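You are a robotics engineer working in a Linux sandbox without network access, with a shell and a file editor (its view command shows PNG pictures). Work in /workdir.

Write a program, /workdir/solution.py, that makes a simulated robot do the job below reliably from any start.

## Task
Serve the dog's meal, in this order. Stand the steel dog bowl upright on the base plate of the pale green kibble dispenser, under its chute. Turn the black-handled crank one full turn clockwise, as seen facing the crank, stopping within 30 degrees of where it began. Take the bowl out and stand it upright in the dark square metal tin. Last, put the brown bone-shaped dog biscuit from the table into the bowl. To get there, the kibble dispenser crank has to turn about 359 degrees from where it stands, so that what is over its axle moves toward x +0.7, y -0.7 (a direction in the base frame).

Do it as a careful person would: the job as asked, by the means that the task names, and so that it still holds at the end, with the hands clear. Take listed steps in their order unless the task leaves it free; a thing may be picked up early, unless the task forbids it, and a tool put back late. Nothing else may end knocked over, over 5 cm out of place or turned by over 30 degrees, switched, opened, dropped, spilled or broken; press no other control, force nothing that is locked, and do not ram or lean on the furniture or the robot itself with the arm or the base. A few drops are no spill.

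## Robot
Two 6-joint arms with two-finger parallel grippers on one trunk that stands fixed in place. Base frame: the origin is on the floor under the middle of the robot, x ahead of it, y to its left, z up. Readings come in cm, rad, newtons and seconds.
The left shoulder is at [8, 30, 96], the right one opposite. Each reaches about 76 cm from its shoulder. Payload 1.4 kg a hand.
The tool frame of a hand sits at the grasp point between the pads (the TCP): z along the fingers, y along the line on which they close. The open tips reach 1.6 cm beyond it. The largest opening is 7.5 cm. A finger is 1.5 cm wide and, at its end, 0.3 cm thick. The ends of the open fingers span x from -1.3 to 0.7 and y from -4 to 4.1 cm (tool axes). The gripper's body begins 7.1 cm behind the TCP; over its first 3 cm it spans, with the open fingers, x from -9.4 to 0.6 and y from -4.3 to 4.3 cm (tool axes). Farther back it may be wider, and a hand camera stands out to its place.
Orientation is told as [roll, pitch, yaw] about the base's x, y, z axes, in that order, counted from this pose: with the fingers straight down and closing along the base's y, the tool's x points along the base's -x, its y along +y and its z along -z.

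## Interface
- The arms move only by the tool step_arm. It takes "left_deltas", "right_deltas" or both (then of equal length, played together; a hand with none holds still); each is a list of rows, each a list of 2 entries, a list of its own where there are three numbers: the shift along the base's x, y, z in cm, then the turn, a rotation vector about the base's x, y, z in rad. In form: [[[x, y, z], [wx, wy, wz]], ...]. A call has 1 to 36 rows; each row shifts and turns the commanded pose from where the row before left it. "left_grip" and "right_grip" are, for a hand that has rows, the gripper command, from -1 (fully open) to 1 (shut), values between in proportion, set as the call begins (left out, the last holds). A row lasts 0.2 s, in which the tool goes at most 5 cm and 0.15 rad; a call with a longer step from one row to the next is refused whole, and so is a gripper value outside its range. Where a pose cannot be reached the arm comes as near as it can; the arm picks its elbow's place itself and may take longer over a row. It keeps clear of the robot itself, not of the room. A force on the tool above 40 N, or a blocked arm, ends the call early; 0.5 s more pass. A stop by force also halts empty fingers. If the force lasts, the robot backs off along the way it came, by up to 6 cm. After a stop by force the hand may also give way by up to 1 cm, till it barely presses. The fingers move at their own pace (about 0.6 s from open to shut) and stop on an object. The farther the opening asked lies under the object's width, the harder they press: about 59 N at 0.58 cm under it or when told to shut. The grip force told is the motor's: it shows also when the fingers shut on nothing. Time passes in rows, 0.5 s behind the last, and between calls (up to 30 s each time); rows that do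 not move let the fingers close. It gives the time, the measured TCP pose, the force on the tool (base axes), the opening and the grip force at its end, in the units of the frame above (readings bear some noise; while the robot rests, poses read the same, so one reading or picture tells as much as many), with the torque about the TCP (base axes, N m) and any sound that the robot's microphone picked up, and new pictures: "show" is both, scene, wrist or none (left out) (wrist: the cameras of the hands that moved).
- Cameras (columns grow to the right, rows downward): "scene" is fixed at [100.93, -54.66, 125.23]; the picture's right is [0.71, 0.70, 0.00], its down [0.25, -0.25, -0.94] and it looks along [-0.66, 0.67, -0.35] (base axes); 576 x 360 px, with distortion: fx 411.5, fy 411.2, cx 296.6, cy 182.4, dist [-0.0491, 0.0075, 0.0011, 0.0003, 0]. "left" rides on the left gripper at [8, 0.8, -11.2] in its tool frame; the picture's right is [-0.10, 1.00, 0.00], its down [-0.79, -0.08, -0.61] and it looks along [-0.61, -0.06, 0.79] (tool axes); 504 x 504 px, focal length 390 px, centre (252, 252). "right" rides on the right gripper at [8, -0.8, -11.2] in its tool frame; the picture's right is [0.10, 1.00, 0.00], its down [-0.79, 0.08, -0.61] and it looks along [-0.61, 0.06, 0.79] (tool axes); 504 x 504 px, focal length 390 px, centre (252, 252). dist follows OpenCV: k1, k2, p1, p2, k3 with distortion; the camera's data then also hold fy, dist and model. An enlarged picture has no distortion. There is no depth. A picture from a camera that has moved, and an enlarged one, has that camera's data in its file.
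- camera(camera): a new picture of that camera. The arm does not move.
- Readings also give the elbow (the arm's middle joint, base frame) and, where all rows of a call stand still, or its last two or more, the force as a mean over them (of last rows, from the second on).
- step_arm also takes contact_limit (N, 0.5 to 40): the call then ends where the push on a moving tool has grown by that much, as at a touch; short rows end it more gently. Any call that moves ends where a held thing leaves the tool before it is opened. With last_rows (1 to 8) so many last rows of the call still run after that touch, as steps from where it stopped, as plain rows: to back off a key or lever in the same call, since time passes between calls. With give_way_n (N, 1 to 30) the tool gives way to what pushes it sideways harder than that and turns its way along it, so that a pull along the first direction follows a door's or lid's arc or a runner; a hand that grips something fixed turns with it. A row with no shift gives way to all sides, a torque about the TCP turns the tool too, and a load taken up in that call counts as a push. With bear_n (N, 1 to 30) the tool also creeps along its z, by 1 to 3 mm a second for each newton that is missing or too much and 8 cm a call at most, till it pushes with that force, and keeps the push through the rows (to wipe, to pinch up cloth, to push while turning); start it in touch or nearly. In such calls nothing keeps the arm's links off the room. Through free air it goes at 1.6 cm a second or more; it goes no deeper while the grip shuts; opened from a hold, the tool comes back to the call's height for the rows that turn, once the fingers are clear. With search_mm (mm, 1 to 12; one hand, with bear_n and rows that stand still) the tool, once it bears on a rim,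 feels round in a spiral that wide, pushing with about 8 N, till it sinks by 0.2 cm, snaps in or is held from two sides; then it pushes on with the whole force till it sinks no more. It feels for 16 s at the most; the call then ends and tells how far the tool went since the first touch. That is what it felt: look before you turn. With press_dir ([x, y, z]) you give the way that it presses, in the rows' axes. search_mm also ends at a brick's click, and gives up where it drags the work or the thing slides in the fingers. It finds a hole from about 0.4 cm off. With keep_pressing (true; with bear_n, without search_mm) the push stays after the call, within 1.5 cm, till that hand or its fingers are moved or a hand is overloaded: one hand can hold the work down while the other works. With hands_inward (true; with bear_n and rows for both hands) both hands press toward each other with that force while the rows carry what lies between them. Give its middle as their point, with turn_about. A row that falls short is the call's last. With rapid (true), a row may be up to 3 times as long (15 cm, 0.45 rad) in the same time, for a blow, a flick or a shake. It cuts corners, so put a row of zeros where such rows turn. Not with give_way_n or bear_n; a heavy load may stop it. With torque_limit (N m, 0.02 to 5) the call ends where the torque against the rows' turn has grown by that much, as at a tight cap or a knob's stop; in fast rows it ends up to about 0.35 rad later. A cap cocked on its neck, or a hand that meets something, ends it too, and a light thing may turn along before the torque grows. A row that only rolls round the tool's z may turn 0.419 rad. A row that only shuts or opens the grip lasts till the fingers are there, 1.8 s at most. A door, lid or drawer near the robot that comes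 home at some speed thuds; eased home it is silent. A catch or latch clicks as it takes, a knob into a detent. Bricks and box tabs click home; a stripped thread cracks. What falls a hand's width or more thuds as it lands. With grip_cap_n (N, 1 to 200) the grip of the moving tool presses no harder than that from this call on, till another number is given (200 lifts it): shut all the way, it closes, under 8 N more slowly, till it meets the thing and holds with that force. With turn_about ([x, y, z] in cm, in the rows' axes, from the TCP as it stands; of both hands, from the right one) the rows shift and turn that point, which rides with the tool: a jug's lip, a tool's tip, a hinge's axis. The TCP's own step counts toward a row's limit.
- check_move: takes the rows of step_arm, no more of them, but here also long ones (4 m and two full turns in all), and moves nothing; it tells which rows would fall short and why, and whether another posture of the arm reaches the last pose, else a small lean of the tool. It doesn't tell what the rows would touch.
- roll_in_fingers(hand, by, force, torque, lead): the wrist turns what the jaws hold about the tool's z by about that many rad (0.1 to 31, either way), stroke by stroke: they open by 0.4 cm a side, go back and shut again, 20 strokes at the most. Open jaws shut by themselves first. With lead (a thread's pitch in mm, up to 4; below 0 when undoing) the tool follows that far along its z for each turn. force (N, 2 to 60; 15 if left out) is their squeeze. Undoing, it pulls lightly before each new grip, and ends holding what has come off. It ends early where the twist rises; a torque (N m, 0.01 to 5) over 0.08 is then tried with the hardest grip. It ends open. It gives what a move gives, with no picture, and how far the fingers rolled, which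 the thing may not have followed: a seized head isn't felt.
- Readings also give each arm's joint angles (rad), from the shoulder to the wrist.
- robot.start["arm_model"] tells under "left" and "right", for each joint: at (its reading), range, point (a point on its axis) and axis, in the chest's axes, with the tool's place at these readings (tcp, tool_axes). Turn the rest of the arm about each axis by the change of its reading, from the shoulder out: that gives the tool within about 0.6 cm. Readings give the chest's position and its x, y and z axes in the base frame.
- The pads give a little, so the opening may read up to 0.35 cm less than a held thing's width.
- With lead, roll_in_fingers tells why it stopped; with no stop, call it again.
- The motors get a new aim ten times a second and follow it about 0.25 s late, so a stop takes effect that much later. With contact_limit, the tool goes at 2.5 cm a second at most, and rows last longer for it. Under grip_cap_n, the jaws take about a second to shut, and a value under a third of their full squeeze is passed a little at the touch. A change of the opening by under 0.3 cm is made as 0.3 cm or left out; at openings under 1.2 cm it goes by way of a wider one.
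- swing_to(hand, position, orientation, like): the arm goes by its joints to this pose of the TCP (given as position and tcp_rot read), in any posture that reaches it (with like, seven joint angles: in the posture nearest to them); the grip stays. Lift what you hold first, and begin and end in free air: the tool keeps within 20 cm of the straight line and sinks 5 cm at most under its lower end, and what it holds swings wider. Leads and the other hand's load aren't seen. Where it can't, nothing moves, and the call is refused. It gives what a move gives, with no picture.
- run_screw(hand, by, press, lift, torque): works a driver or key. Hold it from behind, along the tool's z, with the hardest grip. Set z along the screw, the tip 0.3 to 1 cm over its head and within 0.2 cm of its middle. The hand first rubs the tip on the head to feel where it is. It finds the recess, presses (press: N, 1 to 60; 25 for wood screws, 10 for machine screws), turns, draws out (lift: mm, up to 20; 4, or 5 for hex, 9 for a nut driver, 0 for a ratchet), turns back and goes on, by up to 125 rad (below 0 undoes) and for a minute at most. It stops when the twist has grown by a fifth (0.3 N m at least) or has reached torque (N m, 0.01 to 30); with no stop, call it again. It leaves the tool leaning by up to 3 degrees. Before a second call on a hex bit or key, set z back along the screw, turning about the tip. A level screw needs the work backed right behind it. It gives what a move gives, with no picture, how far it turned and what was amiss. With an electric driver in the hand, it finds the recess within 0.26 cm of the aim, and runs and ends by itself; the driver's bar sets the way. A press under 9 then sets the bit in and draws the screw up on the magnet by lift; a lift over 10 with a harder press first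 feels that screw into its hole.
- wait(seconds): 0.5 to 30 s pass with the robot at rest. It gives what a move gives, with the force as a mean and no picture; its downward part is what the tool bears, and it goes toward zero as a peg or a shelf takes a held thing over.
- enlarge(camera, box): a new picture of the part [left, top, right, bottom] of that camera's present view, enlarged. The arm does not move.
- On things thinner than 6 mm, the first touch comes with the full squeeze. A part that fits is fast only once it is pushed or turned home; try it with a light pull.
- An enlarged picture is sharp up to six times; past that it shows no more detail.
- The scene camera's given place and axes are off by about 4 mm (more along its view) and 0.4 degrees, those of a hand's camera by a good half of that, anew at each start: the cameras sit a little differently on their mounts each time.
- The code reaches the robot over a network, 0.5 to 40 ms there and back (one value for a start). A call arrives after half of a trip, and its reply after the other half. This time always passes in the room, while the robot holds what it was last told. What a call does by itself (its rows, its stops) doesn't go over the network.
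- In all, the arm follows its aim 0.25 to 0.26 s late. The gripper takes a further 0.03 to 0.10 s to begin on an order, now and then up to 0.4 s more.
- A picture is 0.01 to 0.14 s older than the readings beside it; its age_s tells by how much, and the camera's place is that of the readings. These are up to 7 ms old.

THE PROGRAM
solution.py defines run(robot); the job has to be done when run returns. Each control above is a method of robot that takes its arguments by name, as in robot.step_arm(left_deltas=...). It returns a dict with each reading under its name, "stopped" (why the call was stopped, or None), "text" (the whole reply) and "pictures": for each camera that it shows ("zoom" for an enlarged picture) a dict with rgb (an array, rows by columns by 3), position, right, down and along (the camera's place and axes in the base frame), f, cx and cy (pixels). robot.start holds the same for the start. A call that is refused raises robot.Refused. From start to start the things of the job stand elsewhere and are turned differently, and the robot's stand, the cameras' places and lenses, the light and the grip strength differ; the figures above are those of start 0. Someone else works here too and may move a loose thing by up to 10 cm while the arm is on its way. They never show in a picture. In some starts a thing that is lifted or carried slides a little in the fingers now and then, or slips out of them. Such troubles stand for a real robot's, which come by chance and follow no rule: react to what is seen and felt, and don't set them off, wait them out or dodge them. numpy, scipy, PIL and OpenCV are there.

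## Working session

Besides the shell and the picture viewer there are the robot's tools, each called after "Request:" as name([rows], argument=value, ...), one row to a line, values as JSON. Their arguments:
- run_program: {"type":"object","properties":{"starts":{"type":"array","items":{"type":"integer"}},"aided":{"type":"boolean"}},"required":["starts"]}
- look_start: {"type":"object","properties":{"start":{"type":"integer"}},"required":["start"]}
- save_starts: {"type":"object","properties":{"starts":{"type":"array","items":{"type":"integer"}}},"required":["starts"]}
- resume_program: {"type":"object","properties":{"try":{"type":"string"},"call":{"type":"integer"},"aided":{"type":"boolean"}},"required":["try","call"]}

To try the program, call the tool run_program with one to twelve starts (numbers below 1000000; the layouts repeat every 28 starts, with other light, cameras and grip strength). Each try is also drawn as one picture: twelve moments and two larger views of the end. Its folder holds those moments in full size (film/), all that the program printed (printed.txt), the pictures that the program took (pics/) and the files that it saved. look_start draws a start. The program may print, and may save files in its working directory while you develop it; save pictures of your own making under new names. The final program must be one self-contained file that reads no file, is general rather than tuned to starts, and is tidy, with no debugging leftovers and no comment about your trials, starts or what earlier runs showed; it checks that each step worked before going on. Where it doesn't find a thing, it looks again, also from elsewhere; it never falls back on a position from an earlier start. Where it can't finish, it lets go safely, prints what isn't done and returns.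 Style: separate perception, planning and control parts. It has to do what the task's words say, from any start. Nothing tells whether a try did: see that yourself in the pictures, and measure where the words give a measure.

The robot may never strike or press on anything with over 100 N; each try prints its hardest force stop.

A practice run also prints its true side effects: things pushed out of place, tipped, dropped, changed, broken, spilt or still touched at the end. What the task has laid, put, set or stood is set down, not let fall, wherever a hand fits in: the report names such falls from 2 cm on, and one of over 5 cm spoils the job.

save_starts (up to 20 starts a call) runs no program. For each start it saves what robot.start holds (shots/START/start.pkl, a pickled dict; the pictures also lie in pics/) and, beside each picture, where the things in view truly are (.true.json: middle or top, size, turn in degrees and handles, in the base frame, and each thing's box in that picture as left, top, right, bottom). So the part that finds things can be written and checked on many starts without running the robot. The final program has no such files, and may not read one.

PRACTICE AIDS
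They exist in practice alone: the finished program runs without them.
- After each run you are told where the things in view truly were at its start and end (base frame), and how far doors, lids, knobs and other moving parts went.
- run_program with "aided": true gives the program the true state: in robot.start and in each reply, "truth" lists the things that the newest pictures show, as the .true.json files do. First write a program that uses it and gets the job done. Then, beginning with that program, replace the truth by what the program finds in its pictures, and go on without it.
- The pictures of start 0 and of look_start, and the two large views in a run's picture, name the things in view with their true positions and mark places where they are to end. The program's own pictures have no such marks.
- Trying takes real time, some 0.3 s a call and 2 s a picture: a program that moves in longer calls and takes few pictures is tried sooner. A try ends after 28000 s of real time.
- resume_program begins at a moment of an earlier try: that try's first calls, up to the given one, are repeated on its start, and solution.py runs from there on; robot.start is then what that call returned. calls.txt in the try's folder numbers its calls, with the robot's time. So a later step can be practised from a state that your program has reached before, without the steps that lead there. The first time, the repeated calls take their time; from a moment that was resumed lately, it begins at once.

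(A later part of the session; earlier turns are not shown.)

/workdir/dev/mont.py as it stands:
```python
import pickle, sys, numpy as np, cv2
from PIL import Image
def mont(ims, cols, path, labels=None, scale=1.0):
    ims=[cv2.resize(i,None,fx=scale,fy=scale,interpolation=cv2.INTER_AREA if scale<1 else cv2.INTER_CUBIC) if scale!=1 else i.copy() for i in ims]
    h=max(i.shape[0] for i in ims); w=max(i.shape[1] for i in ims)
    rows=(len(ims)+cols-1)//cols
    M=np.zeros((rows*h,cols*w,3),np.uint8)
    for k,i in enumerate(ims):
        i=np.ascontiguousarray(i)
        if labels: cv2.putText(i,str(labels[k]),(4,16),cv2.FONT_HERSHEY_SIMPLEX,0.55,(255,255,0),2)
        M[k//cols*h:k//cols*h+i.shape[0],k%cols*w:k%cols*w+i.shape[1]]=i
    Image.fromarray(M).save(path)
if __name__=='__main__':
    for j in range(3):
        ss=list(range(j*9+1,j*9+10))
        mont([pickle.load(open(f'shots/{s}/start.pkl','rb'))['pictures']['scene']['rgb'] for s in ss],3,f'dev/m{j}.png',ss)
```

```bash
cd /workdir && sed -n 1,420p solution.py
```

```text
"""Serve the dog's meal: bowl under the chute, one turn of the crank, bowl into the tin, biscuit into the bowl.

Parts: geometry and models, perception, planning, control, and the job itself.
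Lengths are in cm and angles in rad. A pose is a 4 x 4 matrix in the base frame; most helpers take stacks of them.
"""
import copy
import itertools
from collections import defaultdict, namedtuple

import cv2
import numpy as np
from scipy.spatial.distance import cdist
from scipy.spatial.transform import Rotation

# ======================================================================================================================
# Geometry and models
# ======================================================================================================================

X, Y, Z = 0, 1, 2
SIDES = ("left", "right")
deg = np.radians


def other_side(side):
    return SIDES[1 - SIDES.index(side)]


def nearer_side(pose):
    return SIDES[int(pose[Y, 3] < 0)]


def unit(v):
    return v / np.maximum(np.linalg.norm(v, axis=-1, keepdims=True), 1e-9)


def wrap(angle, period=2 * np.pi):
    return (angle + period / 2) % period - period / 2


def shift(x=0.0, y=0.0, z=0.0):
    offset = np.stack(np.broadcast_arrays(x, y, z), -1)
    pose = np.tile(np.eye(4), offset.shape[:-1] + (1, 1))
    pose[..., :3, 3] = offset
    return pose


def turn(axis, angle):
    i, j = (axis + 1) % 3, (axis + 2) % 3
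    pose = np.tile(np.eye(4), np.shape(angle) + (1, 1))
    pose[..., i, i] = pose[..., j, j] = np.cos(angle)
    pose[..., j, i], pose[..., i, j] = np.sin(angle), -np.sin(angle)
    return pose


def make_pose(axes, position):
    """The pose at a position whose rotation is nearest to the given matrix."""
    u, _, vt = np.linalg.svd(axes)
    pose = shift(*position)
    pose[:3, :3] = u @ vt
    return pose


def nudged(pose, step):
    """The pose shifted by step[:3] and turned about its own origin by the rotation vector step[3:], in base axes."""
    step = np.asarray(step, float)
    rotation = Rotation.from_rotvec(step[..., 3:].reshape(-1, 3)).as_matrix().reshape(step.shape[:-1] + (3, 3))
    out = shift(*np.moveaxis(place(pose) + step[..., :3], -1, 0))
    out[..., :3, :3] = rotation @ pose[..., :3, :3]
    return out


def difference(a, b):
    """The step for which nudged(a, step) is b."""
    return np.r_[b[:3, 3] - a[:3, 3], Rotation.from_matrix(b[:3, :3] @ a[:3, :3].T).as_rotvec()]


def apply(pose, points):
    return np.asarray(points, float) @ np.swapaxes(pose[..., :3, :3], -1, -2) + pose[..., None, :3, 3]


def inverse(pose):
    return np.linalg.inv(pose)


def place(pose):
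    return pose[..., :3, 3]


def heading(pose):
    return np.arctan2(pose[..., 1, 0], pose[..., 0, 0])


def tilt(pose):
    return np.arccos(np.clip(pose[..., 2, 2], -1, 1))


def apart(a, b):
    """The distance between two poses, seen from above."""
    return np.linalg.norm(place(a)[..., :2] - place(b)[..., :2], axis=-1)


def combinations(*values):
    """Every combination of the given values, as one flat array for each argument."""
    return [grid.ravel() for grid in np.meshgrid(*values, indexing="ij")]


def circle(radius, z, middle=(0.0, 0.0), corners=20):
    angle = np.linspace(0, 2 * np.pi, corners, endpoint=False)
    return np.c_[middle[0] + radius * np.cos(angle), middle[1] + radius * np.sin(angle), np.full(corners, float(z))]


def rectangle(half_x, half_y, z, middle=(0.0, 0.0), rounding=0.0):
    points = []
    for quarter, (sx, sy) in enumerate([(1, 1), (-1, 1), (-1, -1), (1, -1)]):
        for angle in np.linspace(0, np.pi / 2, 4 if rounding else 1) + quarter * np.pi / 2:
            points.append((middle[0] + sx * (half_x - rounding) + rounding * np.cos(angle),
                           middle[1] + sy * (half_y - rounding) + rounding * np.sin(angle), z))
    return np.array(points, float)


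def edge_samples(starts, ends, inside, spacing=0.6):
    """Points along line pieces, each as three rows: the point, a point just further on, and a point on the inner side."""
    counts = np.maximum(1, np.round(np.linalg.norm(ends - starts, axis=1) / spacing)).astype(int)
    piece = np.repeat(np.arange(len(starts)), counts)
    share = (np.arange(counts.sum()) - (np.cumsum(counts) - counts)[piece] + 0.5) / counts[piece]
    along = (ends - starts)[piece]
    points = starts[piece] + along * share[:, None]
    return np.stack([points, points + 0.05 * unit(along), np.broadcast_to(inside, points.shape)], 1)


class Solid:
    """A convex solid between a bottom and a top polygon with equally many corners."""

    def __init__(self, bottom, top):
        self.bottom, self.top = bottom, top
        self.middle = (bottom.mean(0) + top.mean(0)) / 2
        up = np.cross(bottom[1] - bottom[0], bottom[2] - bottom[1])
        normals = np.vstack([np.cross(np.roll(bottom, -1, 0) - bottom, top - bottom), up, up])
        on_face = np.vstack([bottom, bottom[0], top[0]])
        self.normals = unit(normals * np.sign(((on_face - self.middle) * normals).sum(1))[:, None])
        self.offsets = (self.normals * on_face).sum(1)

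    def moved(self, pose):
        return Solid(apply(pose, self.bottom), apply(pose, self.top))

    def distance(self, points):
        return (points @ self.normals.T - self.offsets).max(-1)

    def hides(self, eye, points):
        """Whether the solid lies between the eye (or each of a stack of eyes) and each point."""
        sight = points - eye[..., None, :]
        slope = sight @ self.normals.T
        share = (self.offsets - eye @ self.normals.T)[..., None, :] / np.where(np.abs(slope) < 1e-9, 1e-9, slope)
        enters, leaves = np.where(slope < 0, share, -np.inf).max(-1), np.where(slope >= 0, share, np.inf).min(-1)
        return (enters < leaves) & (enters > 0) & (enters < 1 - 0.5 / np.linalg.norm(sight, axis=-1))

    def outline(self, eye):
        faces = self.normals @ eye > self.offsets
        sides = faces[:-2]
        low, high, upright = sides != faces[-2], sides != faces[-1], sides != np.roll(sides, 1)
        starts = np.vstack([self.bottom[low], self.top[high], self.bottom[upright]])
        ends = np.vstack([np.roll(self.bottom, -1, 0)[low], np.roll(self.top, -1, 0)[high], self.top[upright]])
        return edge_samples(starts, ends, self.middle)

    def rim(self):
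        return edge_samples(self.top, np.roll(self.top, -1, 0), self.top.mean(0))


def block(half_x, half_y, low, high, middle=(0.0, 0.0), rounding=0.0):
    return Solid(rectangle(half_x, half_y, low, middle, rounding), rectangle(half_x, half_y, high, middle, rounding))


def cone(low_radius, high_radius, low, high, middle=(0.0, 0.0), corners=20):
    return Solid(circle(low_radius, low, middle, corners), circle(high_radius, high, middle, corners))


# Every thing has its origin in the middle of its foot, z up.
TABLE_HEIGHT = 75.0
CRUISE_FLOOR = TABLE_HEIGHT + 3.0  # free moves keep their margin above this, for low things not yet seen
ROOM_HALF_WIDTH = 56.0  # the arms stay this near the middle line, clear of chairs and the worktop
BEAM = block(13.0, 43.5, 79.0, 85.5, (2.5, 0.0))  # carries the robot's arms
BEAM_GUARD = block(14.5, 45.0, 77.5, 87.0, (2.5, 0.0))  # the robot keeps its hands out of this

BOWL_RADIUS, BOWL_FOOT_RADIUS, BOWL_HEIGHT = 7.5, 6.2, 5.45
BOWL, NEAR_BOWL = (cone(BOWL_FOOT_RADIUS, BOWL_RADIUS, 0, BOWL_HEIGHT, corners=count) for count in (64, 128))
BOWL_FLOOR = cone(6.03, 6.03, 0, 0.12, corners=48)
BOWL_WALLS = [Solid(rectangle(0.1, 1.7, 0, (BOWL_FOOT_RADIUS, 0)), rectangle(0.1, 2.0, BOWL_HEIGHT, (BOWL_RADIUS, 0)))
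              .moved(turn(Z, k * np.pi / 6)) for k in range(12)]

TIN_HALF, TIN_HEIGHT, TIN_FLOOR = 10.0, 3.9, 0.4
TIN = block(TIN_HALF, TIN_HALF, 0, TIN_HEIGHT, rounding=1.5)
TIN_WALLS = [block(TIN_HALF, 0.2, 0, TIN_HEIGHT, (0, TIN_HALF - 0.2)).moved(turn(Z, k * np.pi / 2)) for k in range(4)]

BISCUIT_HEIGHT = 1.1
BISCUIT = block(2.8, 1.3, 0, BISCUIT_HEIGHT)  # x along the bone

# The dispenser's y axis runs from the crank to the column; x points to the right of someone who faces the crank.
PLATE_HEIGHT = 1.2
PLATE = block(11.87, 11.87, 0.15, 1.0)
DISPENSER = [PLATE, block(3.36, 3.16, 1.0, 25.7, (0, 8.45)), cone(4.4, 4.4, 18.9, 26.4, (0, 1.95)),
             cone(1.8, 1.8, 16.6, 19.4, corners=12)]  # plate, column, housing, chute
HOPPER = [cone(3.3, 7.5, 26.4, 33.0, (0, 1.95), 12), cone(7.5, 7.5, 33.0, 47.0, (0, 1.95), 12)]
TOWER_POINTS = np.vstack([*(rectangle(1.6, 1.6, z, (0, 8.45)) for z in range(4, 25, 4)), circle(2.8, 21, (0, 1.95), 6),
                          circle(2.8, 24.5, (0, 1.95), 6)])  # inside the column and the housing
PLATE_POINTS = np.vstack([block(9.5, 9.5, 0, 1).rim()[::6, 0], rectangle(4, 4, 1)])
DISPENSER_BEYOND = 38.0  # until it is found, it may be anywhere farther ahead than this
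UNSEEN_DISPENSER = block(30.0, 60.0, TABLE_HEIGHT, TABLE_HEIGHT + 47.0, (DISPENSER_BEYOND + 30.0, 0.0))
CRANK_RADIUS, CRANK_AXLE = 4.0, shift(0, -3.5, 23.2)
HANDLE_LENGTH, HANDLE_RADIUS = 4.7, 1.2
HANDLE = cone(HANDLE_RADIUS, HANDLE_RADIUS, 2.2, HANDLE_LENGTH - 0.15, corners=16).moved(turn(X, np.pi / 2))
CRANK = [block(3.3, 1.2, -0.5, 2.3, (2, 0)).moved(turn(X, np.pi / 2)),
         cone(1.3, 1.3, 0, HANDLE_LENGTH, (CRANK_RADIUS, 0), 8).moved(turn(X, np.pi / 2))]  # round the axle, at three o'clock

# A place for the bowl: on which thing and where, how far to give way to the fingers, and how near is near enough.
Seat = namedtuple("Seat", "thing offset inset tolerance")
UNDER_CHUTE = Seat("dispenser", shift(0, -3.2, PLATE_HEIGHT), 0.0, 1.5)
IN_TIN = Seat("tin", shift(z=TIN_FLOOR), 0.4, 4.0)


def handle_root(angle):
    """Where the handle leaves the crank, in the dispenser's frame; the angle runs clockwise from three o'clock."""
    return CRANK_AXLE @ shift(CRANK_RADIUS * np.cos(angle), 0, -CRANK_RADIUS * np.sin(angle))


STRAIGHT_DOWN = turn(Y, np.pi)
HOME_REACH, HOME_HEIGHT = 40.0, 86.0
FULL_OPENING = 7.5
FINGERTIP = 1.6


def finger_solids(opening):
    """Hulls of both fingers in the tool frame."""
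    return [Solid(rectangle(5.05, 1.75, -7.1, (-4.35, sign * (opening / 2 + 1.75))),
                  rectangle(1.0, 0.15, FINGERTIP, (-0.3, sign * (opening / 2 + 0.15)))) for sign in (-1, 1)]


def hand_balls(opening, camera):
    """Rows of (x, y, z, radius) in the tool frame that fill the fingers, the gripper's body and the camera."""
    balls = [(x, y, -8.6, 1.7) for x in (-8, -4.4, -1) for y in (-3, 0, 3)]
    balls += [(-4.4, 0, -12, 3.1), (-4.4, 0, -16.6, 3.1), (3, 0, -12, 0.8), (*(camera + (0.6, 0, -0.8)), 1.9)]
    for x, z, radius in [(0.2, 1.2, 0.4), (-0.8, 1.2, 0.4), (0.1, -0.6, 0.55), (-2, -0.6, 0.5), (-0.3, -2.6, 0.9),
                         (-3.2, -2.6, 0.7), (-0.9, -5.2, 1.5), (-4.5, -5.2, 1.1), (-8, -6.4, 1.0)]:
        balls += [(x, sign * (opening / 2 + radius), z, radius) for sign in (-1, 1)]
    return np.array(balls, float)


class Kinematics:
    """Closed-form kinematics of one arm. Joints: swing, shoulder, elbow, wrist pitch, wrist yaw, roll."""

    def __init__(self, start, side):
        model = start["arm_model"][side]
        chest = make_pose(np.transpose(start["chest axes"]), start["chest position"])
        moving = [i for i, axis in enumerate(model["axis"]) if np.any(axis)]
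        point = apply(chest, np.array(model["point"])[moving])
        axis = unit(np.array(model["axis"])[moving]) @ chest[:3, :3].T
        tool = chest @ make_pose(np.transpose(model["tool_axes"]), model["tcp"])
        self.base, self.mounting = np.r_[point[0, :2], point[1, 2]], np.eye(4)
        self.shoulder = np.linalg.norm(point[1] - self.base)
        self.upper_arm, self.forearm = np.linalg.norm(point[2] - point[1]), np.linalg.norm(point[3] - point[2])
        self.wrist_link = np.linalg.norm(np.cross(point[4] - point[3], axis[4]))
        wrist = point[4] + axis[4] * ((point[5] - point[4]) @ axis[4])
        self.wrist_in_tool = apply(inverse(tool), [wrist])[0]
        mirror = np.sign(axis[0, 2])
        travel = (np.array(model["range"])[moving] - np.array(model["at"])[moving, None])
        self.home = self.joints(shift(HOME_REACH, self.base[1], HOME_HEIGHT) @ STRAIGHT_DOWN)
        self.limits = np.sort(self.joints(tool)[:, None] + travel * np.array([[mirror], [1], [1], [1], [mirror], [mirror]]))

    def corrected(self, mounting, offsets):
        """The same arm with its base moved by the mounting and its joints' stops by the offsets."""
        arm = copy.copy(self)
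        arm.mounting, arm.limits = mounting, self.limits + offsets[:, None]
        return arm

    def frames(self, joints):
        """Frames at the elbow, the wrist's pitch joint, its yaw joint, and the tool."""
        swing, shoulder, bend, pitch, yaw, roll = np.moveaxis(joints, -1, 0)
        elbow = self.mounting @ shift(*self.base) @ turn(Z, swing) @ shift(self.shoulder) @ turn(Y, shoulder) \
            @ shift(z=self.upper_arm)
        pitch_joint = elbow @ turn(Y, bend) @ shift(z=self.forearm)
        yaw_joint = pitch_joint @ turn(Y, pitch) @ shift(z=self.wrist_link)
        return elbow, pitch_joint, yaw_joint, yaw_joint @ turn(X, yaw) @ turn(Z, roll) @ shift(*-self.wrist_in_tool)

    def tool(self, joints):
        return self.frames(joints)[-1]

    def joints(self, tool):
        """Joint angles for a tool pose; out of reach, the elbow comes out straight."""
        tool = inverse(self.mounting) @ tool
        wrist = apply(tool, [self.wrist_in_tool])[..., 0, :] - self.base
        swing = np.arctan2(wrist[..., 1], wrist[..., 0])
        local = turn(Z, -swing) @ tool
        lean = np.arctan2(local[..., 0, 2], local[..., 2, 2]) % (2 * np.pi)
        out = np.hypot(wrist[..., 0], wrist[..., 1]) - self.shoulder - self.wrist_link * np.sin(lean)
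        up = wrist[..., 2] - self.wrist_link * np.cos(lean)
        a, b = self.upper_arm, self.forearm
        bend = np.arccos(np.clip((out ** 2 + up ** 2 - a ** 2 - b ** 2) / (2 * a * b), -1, 1))
        shoulder = np.arctan2(out, up) - np.arctan2(b * np.sin(bend), a + b * np.cos(bend))
        yaw, roll = -np.arcsin(np.clip(local[..., 1, 2], -1, 1)), np.arctan2(local[..., 1, 0], local[..., 1, 1])
        return np.stack([swing, shoulder, bend, lean - shoulder - bend, yaw, roll], -1)

    def leeway(self, joints):
        """The least angle left to a joint's stop or to a nearly straight elbow."""
        to_stops = np.minimum(joints - self.limits[:, 0], self.limits[:, 1] - joints).min(-1)
        return np.minimum(to_stops, joints[..., 2] - 0.25)

    def balls(self, joints, hand):
        """Middles and radii of balls that fill the arm from the elbow on, with the given balls of its hand."""
        elbow, pitch_joint, yaw_joint, tool = self.frames(joints)
        links = [place(elbow) + share * (place(pitch_joint) - place(elbow)) for share in (0, 0.25, 0.5, 0.75, 1)]
        middles = np.concatenate([np.stack(links, -2), apply(yaw_joint, [(-6.5, 0, 0)]), apply(tool, hand[:, :3])], -2)
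        return middles, np.r_[6.5, 6.0, 5.0, 4.2, 4.5, 4.2, hand[:, 3]]


# ======================================================================================================================
# Perception
# ======================================================================================================================

WORK_AREA = ((12.0, 92.0), (-45.0, 52.0))  # x and y bounds of the part of the table that is searched


def sample(image, pixels):
    """Image values at an array of (column, row) places; zero outside the image."""
    where = np.clip(pixels, -10, 10000).astype(np.float32)
    return cv2.remap(image, where.reshape(len(where), -1, 2), None, cv2.INTER_LINEAR).reshape(where.shape[:-1])


def camera_pose(picture):
    return make_pose(np.transpose([picture["right"], picture["down"], picture["along"]]), picture["position"])


class Lens:
    """A pinhole camera's picture geometry, with a mask of the pixels that the robot itself leaves free."""

    def __init__(self, picture):
        self.focal, self.centre = picture["f"], np.array([picture["cx"], picture["cy"]]) - 0.5
        self.free = np.zeros(picture["rgb"].shape[:2], np.float32)
        self.free[2:-2, 2:-2] = 1

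    def project(self, camera, points):
        local = apply(inverse(camera), points)
        return np.where(local[..., 2:] > 1, local[..., :2] / np.maximum(local[..., 2:], 1) * self.focal + self.centre, -999)

    def cover_hand(self, mount, opening):
        for finger in finger_solids(opening) + [block(5, 6, -9, -6.7, (-4.4, 0))]:
            corners = self.project(mount, np.vstack([finger.bottom, finger.top]))
            hull = cv2.convexHull(corners.astype(np.int32))
            cv2.fillConvexPoly(self.free, hull, 0)
            cv2.polylines(self.free, [hull], True, 0, 10)

    def cover_balls(self, camera, middles, radii):
        depths = apply(inverse(camera), middles)[:, 2]
        for pixel, radius, depth in zip(self.project(camera, middles), radii, depths):
            if depth > 8:
                cv2.circle(self.free, (int(pixel[0]), int(pixel[1])), int(self.focal * (radius + 1) / depth), 0, -1)


class View(Lens):
    """One picture. Its redness (a log colour ratio, so blind to shade) tells wood from steel, green paint and the tin."""
    ROUGHNESS = 0.09

    def __init__(self, picture, source):
        super().__init__(picture)
        self.source, self.read_pose = source, camera_pose(picture)
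        self.rgb = np.ascontiguousarray(picture["rgb"])
        if "dist" in picture:
            given = np.array([[self.focal, 0, picture["cx"]], [0, picture["fy"], picture["cy"]], [0, 0, 1]])
            square = np.array([[self.focal, 0, picture["cx"]], [0, self.focal, picture["cy"]], [0, 0, 1]])
            self.rgb = cv2.undistort(self.rgb, given, np.array(picture["dist"], float), None, square)
        log = np.log(cv2.GaussianBlur(self.rgb.astype(np.float32), (0, 0), 0.7) + 8)
        self.redness = log[..., 0] - 0.7 * log[..., 1] - 0.3 * log[..., 2]
        self.brightness = log.mean(2)
        greenness = log[..., 1] - (log[..., 0] + log[..., 2]) / 2
        least = np.interp(self.brightness, [4.7, 5.2], [0.06, 0.03])  # gloss washes the paint out
        self.green = ((greenness > least) & (self.redness < 0.06) | (self.rgb.min(2) > 215)).astype(np.float32)

    def edges(self, camera, samples, reach):
        """For each contour sample the best edge within reach grains across it: place, normal, strength, is it in view.

        A grain is a pixel, or close up the size of the models' own roughness; the normals are scaled to measure grains.
        """
        pixel, further, inner = np.moveaxis(self.project(camera, samples), 1, 0)
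        grain = np.maximum(1, self.ROUGHNESS * self.focal / np.linalg.norm(samples[:, 0] - place(camera), axis=1))[:, None]
        along = unit(further - pixel) * grain
        normal = np.c_[along[:, 1], -along[:, 0]]
        normal *= np.sign(((pixel - inner) * normal).sum(1))[:, None]
        offsets = np.arange(-reach - 2.0, reach + 3)
        line = pixel[:, None] + offsets[:, None] * normal[:, None]
        free = sample(self.free, line) > 0.99
        steps = []
        for image in (self.redness, self.brightness):
            profile = np.mean([sample(image, line + k * along[:, None]) for k in (-1.5, 0, 1.5)], 0)
            steps.append(profile[:, 2:] - profile[:, :-2])
        strength = edge_strength(*steps) * (free[:, 2:] & free[:, :-2])
        best = 1 + np.argmax(strength[:, 1:-1] * np.exp(-0.5 * (offsets[2:-2] / reach) ** 2), 1)
        rows = np.arange(len(samples))
        before, peak, after = (strength[rows, best + k] for k in (-1, 0, 1))
        fraction = np.clip(0.5 * (before - after) / np.minimum(before - 2 * peak + after, -1e-6), -0.5, 0.5)
        in_view = free[:, reach + 2]
        clean = in_view & (peak >= before) & (peak >= after) & free[rows, best - 1] & free[rows, best + 3]
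        return pixel + (offsets[best + 1] + fraction)[:, None] * normal, normal / grain ** 2, peak * clean, in_view

    def from_above(self, camera, height, cell):
        """Redness, brightness and free mask on a level plane over the work area, and the plane's grid of points."""
        xs, ys = (np.arange(low, high, cell) for low, high in WORK_AREA)
        grid = np.stack([*np.meshgrid(xs, ys), np.full((len(ys), len(xs)), height)], -1)
        pixels = self.project(camera, grid)
        return sample(self.redness, pixels), sample(self.brightness, pixels), sample(self.free, pixels) > 0.99, grid


def edge_strength(redness_step, brightness_step):
    """How much a step outward looks like a thing's border: mostly by getting redder, else by any change of brightness."""
    return np.maximum(redness_step - 0.02, 0) / 0.06 + np.abs(brightness_step) / 0.4


def peaks(score, count, spacing):
    """Row and column of the highest local maxima."""
    score, found = score.copy(), []
    for _ in range(count):
        row, column = np.unravel_index(np.argmax(score), score.shape)
        found.append((row, column))
```

Request:
run_program(starts=[212,213,214,215,216,217,218,219,220,221,222,223])

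```text
start 212: the program ran to its end; ended at 343 s after 253 calls; force stops 0; side effects: none; picture: runs/035_start212/film.png
truly, at the start (base frame, cm): dog food bowl middle [33.2, -3.2, 77.8], turned 130.0 degrees; kibble dispenser stand top [50.0, -27.0, 76.2], turned -90.0 degrees; kibble dispenser crank middle [47.2, -30.3, 98.1], turned to 1.2 degrees (shut 0.0, open 360.0); brownie tray top [65.5, -1.2, 75.4], turned -80.0 degrees; dog biscuit middle [35.7, 20.8, 75.5], turned -112.0 degrees; kibble dispenser middle [53.0, -27.0, 98.5], turned -90.0 degrees; brownie tray middle [65.5, -1.2, 77.0], turned -80.0 degrees
truly, at the end (base frame, cm): dog food bowl middle [66.2, -0.8, 78.2], turned 168.0 degrees; kibble dispenser stand top [50.0, -27.0, 76.2], turned -90.0 degrees; kibble dispenser crank middle [47.2, -30.3, 98.4], turned to 355.7 degrees (shut 0.0, open 360.0); brownie tray top [65.5, -1.2, 75.4], turned -80.0 degrees; dog biscuit middle [65.3, -2.4, 76.8], turned -149.0 degrees; kibble dispenser middle [53.0, -27.0, 98.5], turned -90.0 degrees
truly, parts that move: kibble dispenser crank turns from 0 (shut) to 360 (open) degrees: 1.2 at the start, 1.2 to 355.7 on the way, 355.7 at the end
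Setback: the bowl has slid down in the fingers.
The meal is served.

start 213: the program ran to its end; ended at 327 s after 240 calls; force stops 0; side effects: none; picture: runs/035_start213/film.png
truly, at the start (base frame, cm): dog food bowl middle [44.7, 7.1, 77.8], turned -139.0 degrees; kibble dispenser stand top [72.1, -1.4, 76.2], turned -45.0 degrees; kibble dispenser crank middle [72.5, -5.8, 98.1], turned to 1.2 degrees (shut 0.0, open 360.0); brownie tray top [65.6, 28.4, 75.4], turned -37.0 degrees; dog biscuit middle [30.1, 17.0, 75.5], turned -152.0 degrees; brownie tray middle [65.6, 28.4, 77.0], turned -37.0 degrees
truly, at the end (base frame, cm): dog food bowl middle [67.1, 27.1, 78.2], turned -153.0 degrees; kibble dispenser stand top [72.1, -1.4, 76.2], turned -45.0 degrees; kibble dispenser crank middle [72.5, -5.8, 97.8], turned to 366.2 degrees (shut 0.0, open 360.0); brownie tray top [65.6, 28.4, 75.4], turned -37.0 degrees; dog biscuit middle [66.1, 27.9, 78.6], turned -135.0 degrees
truly, parts that move: kibble dispenser crank turns from 0 (shut) to 360 (open) degrees: 1.2 at the start, 1.2 to 366.2 on the way, 366.2 at the end
The meal is served.

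start 214: the program ran to its end; ended at 346 s after 232 calls; force stops 0; side effects: none; picture: runs/035_start214/film.png
truly, at the start (base frame, cm): dog food bowl middle [43.2, -6.3, 77.8], turned -135.0 degrees; kibble dispenser stand top [68.6, -4.9, 76.2], turned -45.0 degrees; kibble dispenser crank middle [68.9, -9.3, 98.1], turned to 1.2 degrees (shut 0.0, open 360.0); brownie tray top [57.4, 21.2, 75.4], turned 128.0 degrees; dog biscuit middle [27.6, 14.8, 75.5], turned 101.0 degrees; brownie tray middle [57.4, 21.2, 77.0], turned 128.0 degrees
truly, at the end (base frame, cm): dog food bowl middle [58.5, 20.7, 78.2], turned -163.0 degrees; kibble dispenser stand top [68.6, -4.9, 76.2], turned -45.0 degrees; kibble dispenser crank middle [69.0, -9.3, 98.2], turned to 359.1 degrees (shut 0.0, open 360.0); brownie tray top [57.4, 21.2, 75.4], turned 128.0 degrees; dog biscuit middle [56.9, 19.6, 77.1], turned 169.0 degrees; brownie tray middle [57.4, 21.2, 77.0], turned 128.0 degrees
truly, parts that move: kibble dispenser crank turns from 0 (shut) to 360 (open) degrees: 1.2 at the start, 1.2 to 359.1 on the way, 359.1 at the end
The meal is served.

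start 215: the program ran to its end; ended at 364 s after 235 calls; force stops 0; side effects: none; picture: runs/035_start215/film.png
truly, at the start (base frame, cm): dog food bowl middle [39.8, 0.6, 77.8], turned 50.0 degrees; kibble dispenser stand top [68.6, -4.9, 76.2], turned -45.0 degrees; kibble dispenser crank middle [68.9, -9.3, 98.1], turned to 1.2 degrees (shut 0.0, open 360.0); brownie tray top [52.3, 16.5, 75.4], turned -133.0 degrees; dog biscuit middle [31.7, 14.0, 75.5], turned -43.0 degrees; brownie tray middle [52.3, 16.5, 77.0], turned -133.0 degrees
truly, at the end (base frame, cm): dog food bowl middle [52.7, 16.8, 78.2], turned 92.0 degrees; kibble dispenser stand top [68.6, -4.9, 76.2], turned -45.0 degrees; kibble dispenser crank middle [69.0, -9.3, 98.3], turned to 358.7 degrees (shut 0.0, open 360.0); brownie tray top [52.3, 16.5, 75.4], turned -133.0 degrees; dog biscuit middle [49.9, 17.6, 77.1], turned -21.0 degrees; brownie tray middle [52.3, 16.5, 77.0], turned -133.0 degrees
truly, parts that move: kibble dispenser crank turns from 0 (shut) to 360 (open) degrees: 1.2 at the start, 1.2 to 358.7 on the way, 358.7 at the end
The meal is served.

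start 216: the program ran to its end; ended at 336 s after 238 calls; force stops 0; side effects: none; picture: runs/035_start216/film.png
truly, at the start (base frame, cm): dog food bowl middle [34.3, 0.6, 77.8], turned 111.0 degrees; kibble dispenser stand top [50.0, -27.0, 76.2], turned -90.0 degrees; kibble dispenser crank middle [47.2, -30.3, 98.1], turned to 1.2 degrees (shut 0.0, open 360.0); brownie tray top [65.4, -0.3, 75.4], turned 173.0 degrees; dog biscuit middle [31.7, 14.0, 75.5], turned 27.0 degrees; kibble dispenser middle [53.0, -27.0, 98.5], turned -90.0 degrees; brownie tray middle [65.4, -0.3, 77.0], turned 173.0 degrees
truly, at the end (base frame, cm): dog food bowl middle [66.4, 0.0, 78.2], turned 119.0 degrees; kibble dispenser stand top [50.0, -27.0, 76.2], turned -90.0 degrees; kibble dispenser crank middle [47.2, -30.3, 98.4], turned to 356.2 degrees (shut 0.0, open 360.0); brownie tray top [65.4, -0.3, 75.4], turned 173.0 degrees; dog biscuit middle [67.3, -2.5, 76.9], turned -19.0 degrees; kibble dispenser middle [53.0, -27.0, 98.5], turned -90.0 degrees
truly, parts that move: kibble dispenser crank turns from 0 (shut) to 360 (open) degrees: 1.2 at the start, 1.2 to 356.2 on the way, 356.2 at the end
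Setback: the bowl is no longer where it was.
The meal is served.

start 217: the program ran to its end; ended at 371 s after 248 calls; force stops 0; side effects: none; picture: runs/035_start217/film.png
truly, at the start (base frame, cm): dog food bowl middle [41.2, 12.0, 77.8], turned -122.0 degrees; kibble dispenser crank middle [68.9, -2.3, 98.1], turned to 1.2 degrees (shut 0.0, open 360.0); brownie tray top [60.5, 33.8, 75.4], turned -44.0 degrees; dog biscuit middle [23.7, 21.1, 75.5], turned -108.0 degrees; brownie tray middle [60.5, 33.8, 77.0], turned -44.0 degrees; kibble dispenser middle [70.7, 4.2, 98.5], turned -45.0 degrees
truly, at the end (base frame, cm): dog food bowl middle [60.9, 33.8, 78.2], turned -144.0 degrees; kibble dispenser stand top [68.6, 2.1, 76.2], turned -45.0 degrees; kibble dispenser crank middle [68.9, -2.3, 97.9], turned to 364.5 degrees (shut 0.0, open 360.0); brownie tray top [60.5, 33.8, 75.4], turned -44.0 degrees; dog biscuit middle [62.3, 30.4, 76.9], turned 28.0 degrees; brownie tray middle [60.5, 33.8, 77.0], turned -44.0 degrees
truly, parts that move: kibble dispenser crank turns from 0 (shut) to 360 (open) degrees: 1.2 at the start, 1.2 to 364.5 on the way, 364.5 at the end
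The meal is served.

start 218: the program ran to its end; ended at 337 s after 229 calls; force stops 0; side effects: none; picture: runs/035_start218/film.png
truly, at the start (base frame, cm): dog food bowl middle [39.9, -2.1, 77.8], turned 128.0 degrees; kibble dispenser stand top [68.6, -4.9, 76.2], turned -45.0 degrees; kibble dispenser crank middle [68.9, -9.3, 98.1], turned to 1.2 degrees (shut 0.0, open 360.0); brownie tray top [52.8, 16.8, 75.4], turned 53.0 degrees; dog biscuit middle [26.1, 8.4, 75.5], turned -114.0 degrees; brownie tray middle [52.8, 16.8, 77.0], turned 53.0 degrees
truly, at the end (base frame, cm): dog food bowl middle [53.5, 17.6, 78.2], turned 173.0 degrees; kibble dispenser stand top [68.6, -4.9, 76.2], turned -45.0 degrees; kibble dispenser crank middle [69.0, -9.3, 98.3], turned to 358.5 degrees (shut 0.0, open 360.0); brownie tray top [52.8, 16.8, 75.4], turned 53.0 degrees; dog biscuit middle [50.2, 16.2, 77.0], turned -59.0 degrees; brownie tray middle [52.8, 16.8, 77.0], turned 53.0 degrees
truly, parts that move: kibble dispenser crank turns from 0 (shut) to 360 (open) degrees: 1.2 at the start, 1.2 to 358.5 on the way, 358.5 at the end
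The meal is served.

start 219: the program ran to its end; ended at 349 s after 237 calls; force stops 0; side effects: none; picture: runs/035_start219/film.png
truly, at the start (base frame, cm): dog food bowl middle [39.5, -1.8, 77.8], turned -136.0 degrees; kibble dispenser stand top [65.1, -1.4, 76.2], turned -45.0 degrees; kibble dispenser crank middle [65.4, -5.8, 98.1], turned to 1.2 degrees (shut 0.0, open 360.0); brownie tray top [54.7, 25.2, 75.4], turned 54.0 degrees; dog biscuit middle [29.3, 12.6, 75.5], turned -86.0 degrees; brownie tray middle [54.7, 25.2, 77.0], turned 54.0 degrees; kibble dispenser middle [67.2, 0.7, 98.5], turned -45.0 degrees
truly, at the end (base frame, cm): dog food bowl middle [55.5, 25.2, 78.2], turned -164.0 degrees; kibble dispenser stand top [65.1, -1.4, 76.2], turned -45.0 degrees; kibble dispenser crank middle [65.4, -5.8, 98.4], turned to 355.6 degrees (shut 0.0, open 360.0); brownie tray top [54.7, 25.2, 75.4], turned 54.0 degrees; dog biscuit middle [53.5, 25.0, 76.9], turned 1.0 degrees; brownie tray middle [54.7, 25.2, 77.0], turned 54.0 degrees
truly, parts that move: kibble dispenser crank turns from 0 (shut) to 360 (open) degrees: 1.2 at the start, 1.2 to 355.6 on the way, 355.6 at the end
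The meal is served.

start 220: the program ran to its end; ended at 355 s after 246 calls; force stops 0; side effects: none; picture: runs/035_start220/film.png
truly, at the start (base frame, cm): dog food bowl middle [41.4, 5.8, 77.8], turned 126.0 degrees; kibble dispenser stand top [68.6, 2.1, 76.2], turned -45.0 degrees; kibble dispenser crank middle [68.9, -2.3, 98.1], turned to 1.2 degrees (shut 0.0, open 360.0); brownie tray top [59.3, 29.3, 75.4], turned 29.0 degrees; dog biscuit middle [32.3, 14.6, 75.5], turned 28.0 degrees; brownie tray middle [59.3, 29.3, 77.0], turned 29.0 degrees; kibble dispenser middle [70.7, 4.2, 98.5], turned -45.0 degrees
truly, at the end (base frame, cm): dog food bowl middle [60.5, 29.4, 78.2], turned 152.0 degrees; kibble dispenser stand top [68.6, 2.1, 76.2], turned -45.0 degrees; kibble dispenser crank middle [68.9, -2.2, 97.8], turned to 366.1 degrees (shut 0.0, open 360.0); brownie tray top [59.3, 29.3, 75.4], turned 29.0 degrees; dog biscuit middle [57.6, 29.6, 77.4], turned -7.0 degrees; brownie tray middle [59.3, 29.3, 77.0], turned 29.0 degrees
truly, parts that move: kibble dispenser crank turns from 0 (shut) to 360 (open) degrees: 1.2 at the start, 1.2 to 366.1 on the way, 366.1 at the end
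The meal is served.

start 221: the program ran to its end; ended at 328 s after 229 calls; force stops 0; side effects: none; picture: runs/035_start221/film.png
truly, at the start (base frame, cm): dog food bowl middle [42.2, 5.9, 77.8], turned -42.0 degrees; brownie tray top [56.6, 27.8, 75.4], turned 56.0 degrees; dog biscuit middle [24.6, 14.8, 75.5], turned -84.0 degrees; brownie tray middle [56.6, 27.8, 77.0], turned 56.0 degrees; kibble dispenser middle [70.7, 4.2, 98.5], turned -45.0 degrees
truly, at the end (base frame, cm): dog food bowl middle [57.2, 28.0, 78.2], turned -55.0 degrees; brownie tray top [56.6, 27.8, 75.4], turned 56.0 degrees; dog biscuit middle [58.2, 25.9, 76.3], turned 16.0 degrees; brownie tray middle [56.6, 27.8, 77.0], turned 56.0 degrees
truly, parts that move: kibble dispenser crank turns from 0 (shut) to 360 (open) degrees: 1.2 at the start, 1.2 to 366 on the way, 366 at the end
Setback: the biscuit is not in the fingers.
The meal is served.

start 222: the program ran to its end; ended at 344 s after 231 calls; force stops 0; side effects: none; picture: runs/035_start222/film.png
truly, at the start (base frame, cm): dog food bowl middle [45.0, 1.8, 77.8], turned -49.0 degrees; kibble dispenser stand top [68.6, -4.9, 76.2], turned -45.0 degrees; kibble dispenser crank middle [68.9, -9.3, 98.1], turned to 1.2 degrees (shut 0.0, open 360.0); brownie tray top [61.4, 25.7, 75.4], turned 52.0 degrees; dog biscuit middle [23.6, 8.3, 75.5], turned 136.0 degrees; brownie tray middle [61.4, 25.7, 77.0], turned 52.0 degrees
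truly, at the end (base frame, cm): dog food bowl middle [62.2, 25.0, 78.2], turned -59.0 degrees; kibble dispenser stand top [68.6, -4.9, 76.2], turned -45.0 degrees; kibble dispenser crank middle [68.9, -9.3, 98.3], turned to 358.2 degrees (shut 0.0, open 360.0); brownie tray top [61.5, 25.7, 75.4], turned 52.0 degrees; dog biscuit middle [60.3, 24.8, 77.4], turned -179.0 degrees; brownie tray middle [61.5, 25.7, 77.0], turned 52.0 degrees
truly, parts that move: kibble dispenser crank turns from 0 (shut) to 360 (open) degrees: 1.2 at the start, 1.2 to 358.2 on the way, 358.2 at the end
The meal is served.

start 223: the program ran to its end; ended at 355 s after 257 calls; force stops 0; side effects: none; picture: runs/035_start223/film.png
truly, at the start (base frame, cm): dog food bowl middle [45.6, 8.1, 77.8], turned 138.0 degrees; kibble dispenser stand top [72.1, -1.4, 76.2], turned -45.0 degrees; kibble dispenser crank middle [72.5, -5.8, 98.1], turned to 1.2 degrees (shut 0.0, open 360.0); brownie tray top [61.7, 24.3, 75.4], turned 58.0 degrees; dog biscuit middle [27.3, 14.6, 75.5], turned -166.0 degrees; brownie tray middle [61.7, 24.3, 77.0], turned 58.0 degrees
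truly, at the end (base frame, cm): dog food bowl middle [62.9, 24.7, 78.2], turned 136.0 degrees; kibble dispenser stand top [72.1, -1.4, 76.2], turned -45.0 degrees; kibble dispenser crank middle [72.5, -5.8, 98.0], turned to 362.9 degrees (shut 0.0, open 360.0); brownie tray top [61.7, 24.3, 75.4], turned 58.0 degrees; dog biscuit middle [60.2, 22.0, 76.8], turned 138.0 degrees; brownie tray middle [61.7, 24.3, 77.0], turned 58.0 degrees
truly, parts that move: kibble dispenser crank turns from 0 (shut) to 360 (open) degrees: 1.2 at the start, 1.2 to 362.9 on the way, 362.9 at the end
Setback: the left arm was stopped: stopped in row 5 (left hand): the held thing left the tool; the commanded pose is now the measured one.
The meal is served.
```

```bash
cd /workdir/dev && python3 last.py 035; cat last.py; ls ../runs/035_start223 ../runs/035_start223/film; cat ../runs/035_start223/printed.txt
```

```text
# the last two hand pictures of each start of a run
import sys,glob,numpy as np
from mont import mont
from PIL import Image
ims=[];ns=[]
for d in sorted(glob.glob(f'/workdir/runs/{sys.argv[1]}*')):
    f=sorted(glob.glob(d+'/pics/*.png'))[-1]; ims.append(np.array(Image.open(f).convert('RGB'))[:380]); ns.append(d.split('start')[-1]+' '+f.split('/')[-1][:-4])
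mont(ims,4,'/workdir/dev/a.png',ns,0.7)
../runs/035_start223:
calls.txt
film
film.png
pics
printed.txt
solution.py

../runs/035_start223/film:
00_0s.png
01_18s.png
02_37s.png
03_60s.png
04_84s.png
05_110s.png
06_130s.png
07_165s.png
08_208s.png
09_257s.png
10_301s.png
11_355s.png
Setback: the left arm was stopped: stopped in row 5 (left hand): the held thing left the tool; the commanded pose is now the measured one.
The meal is served.
```

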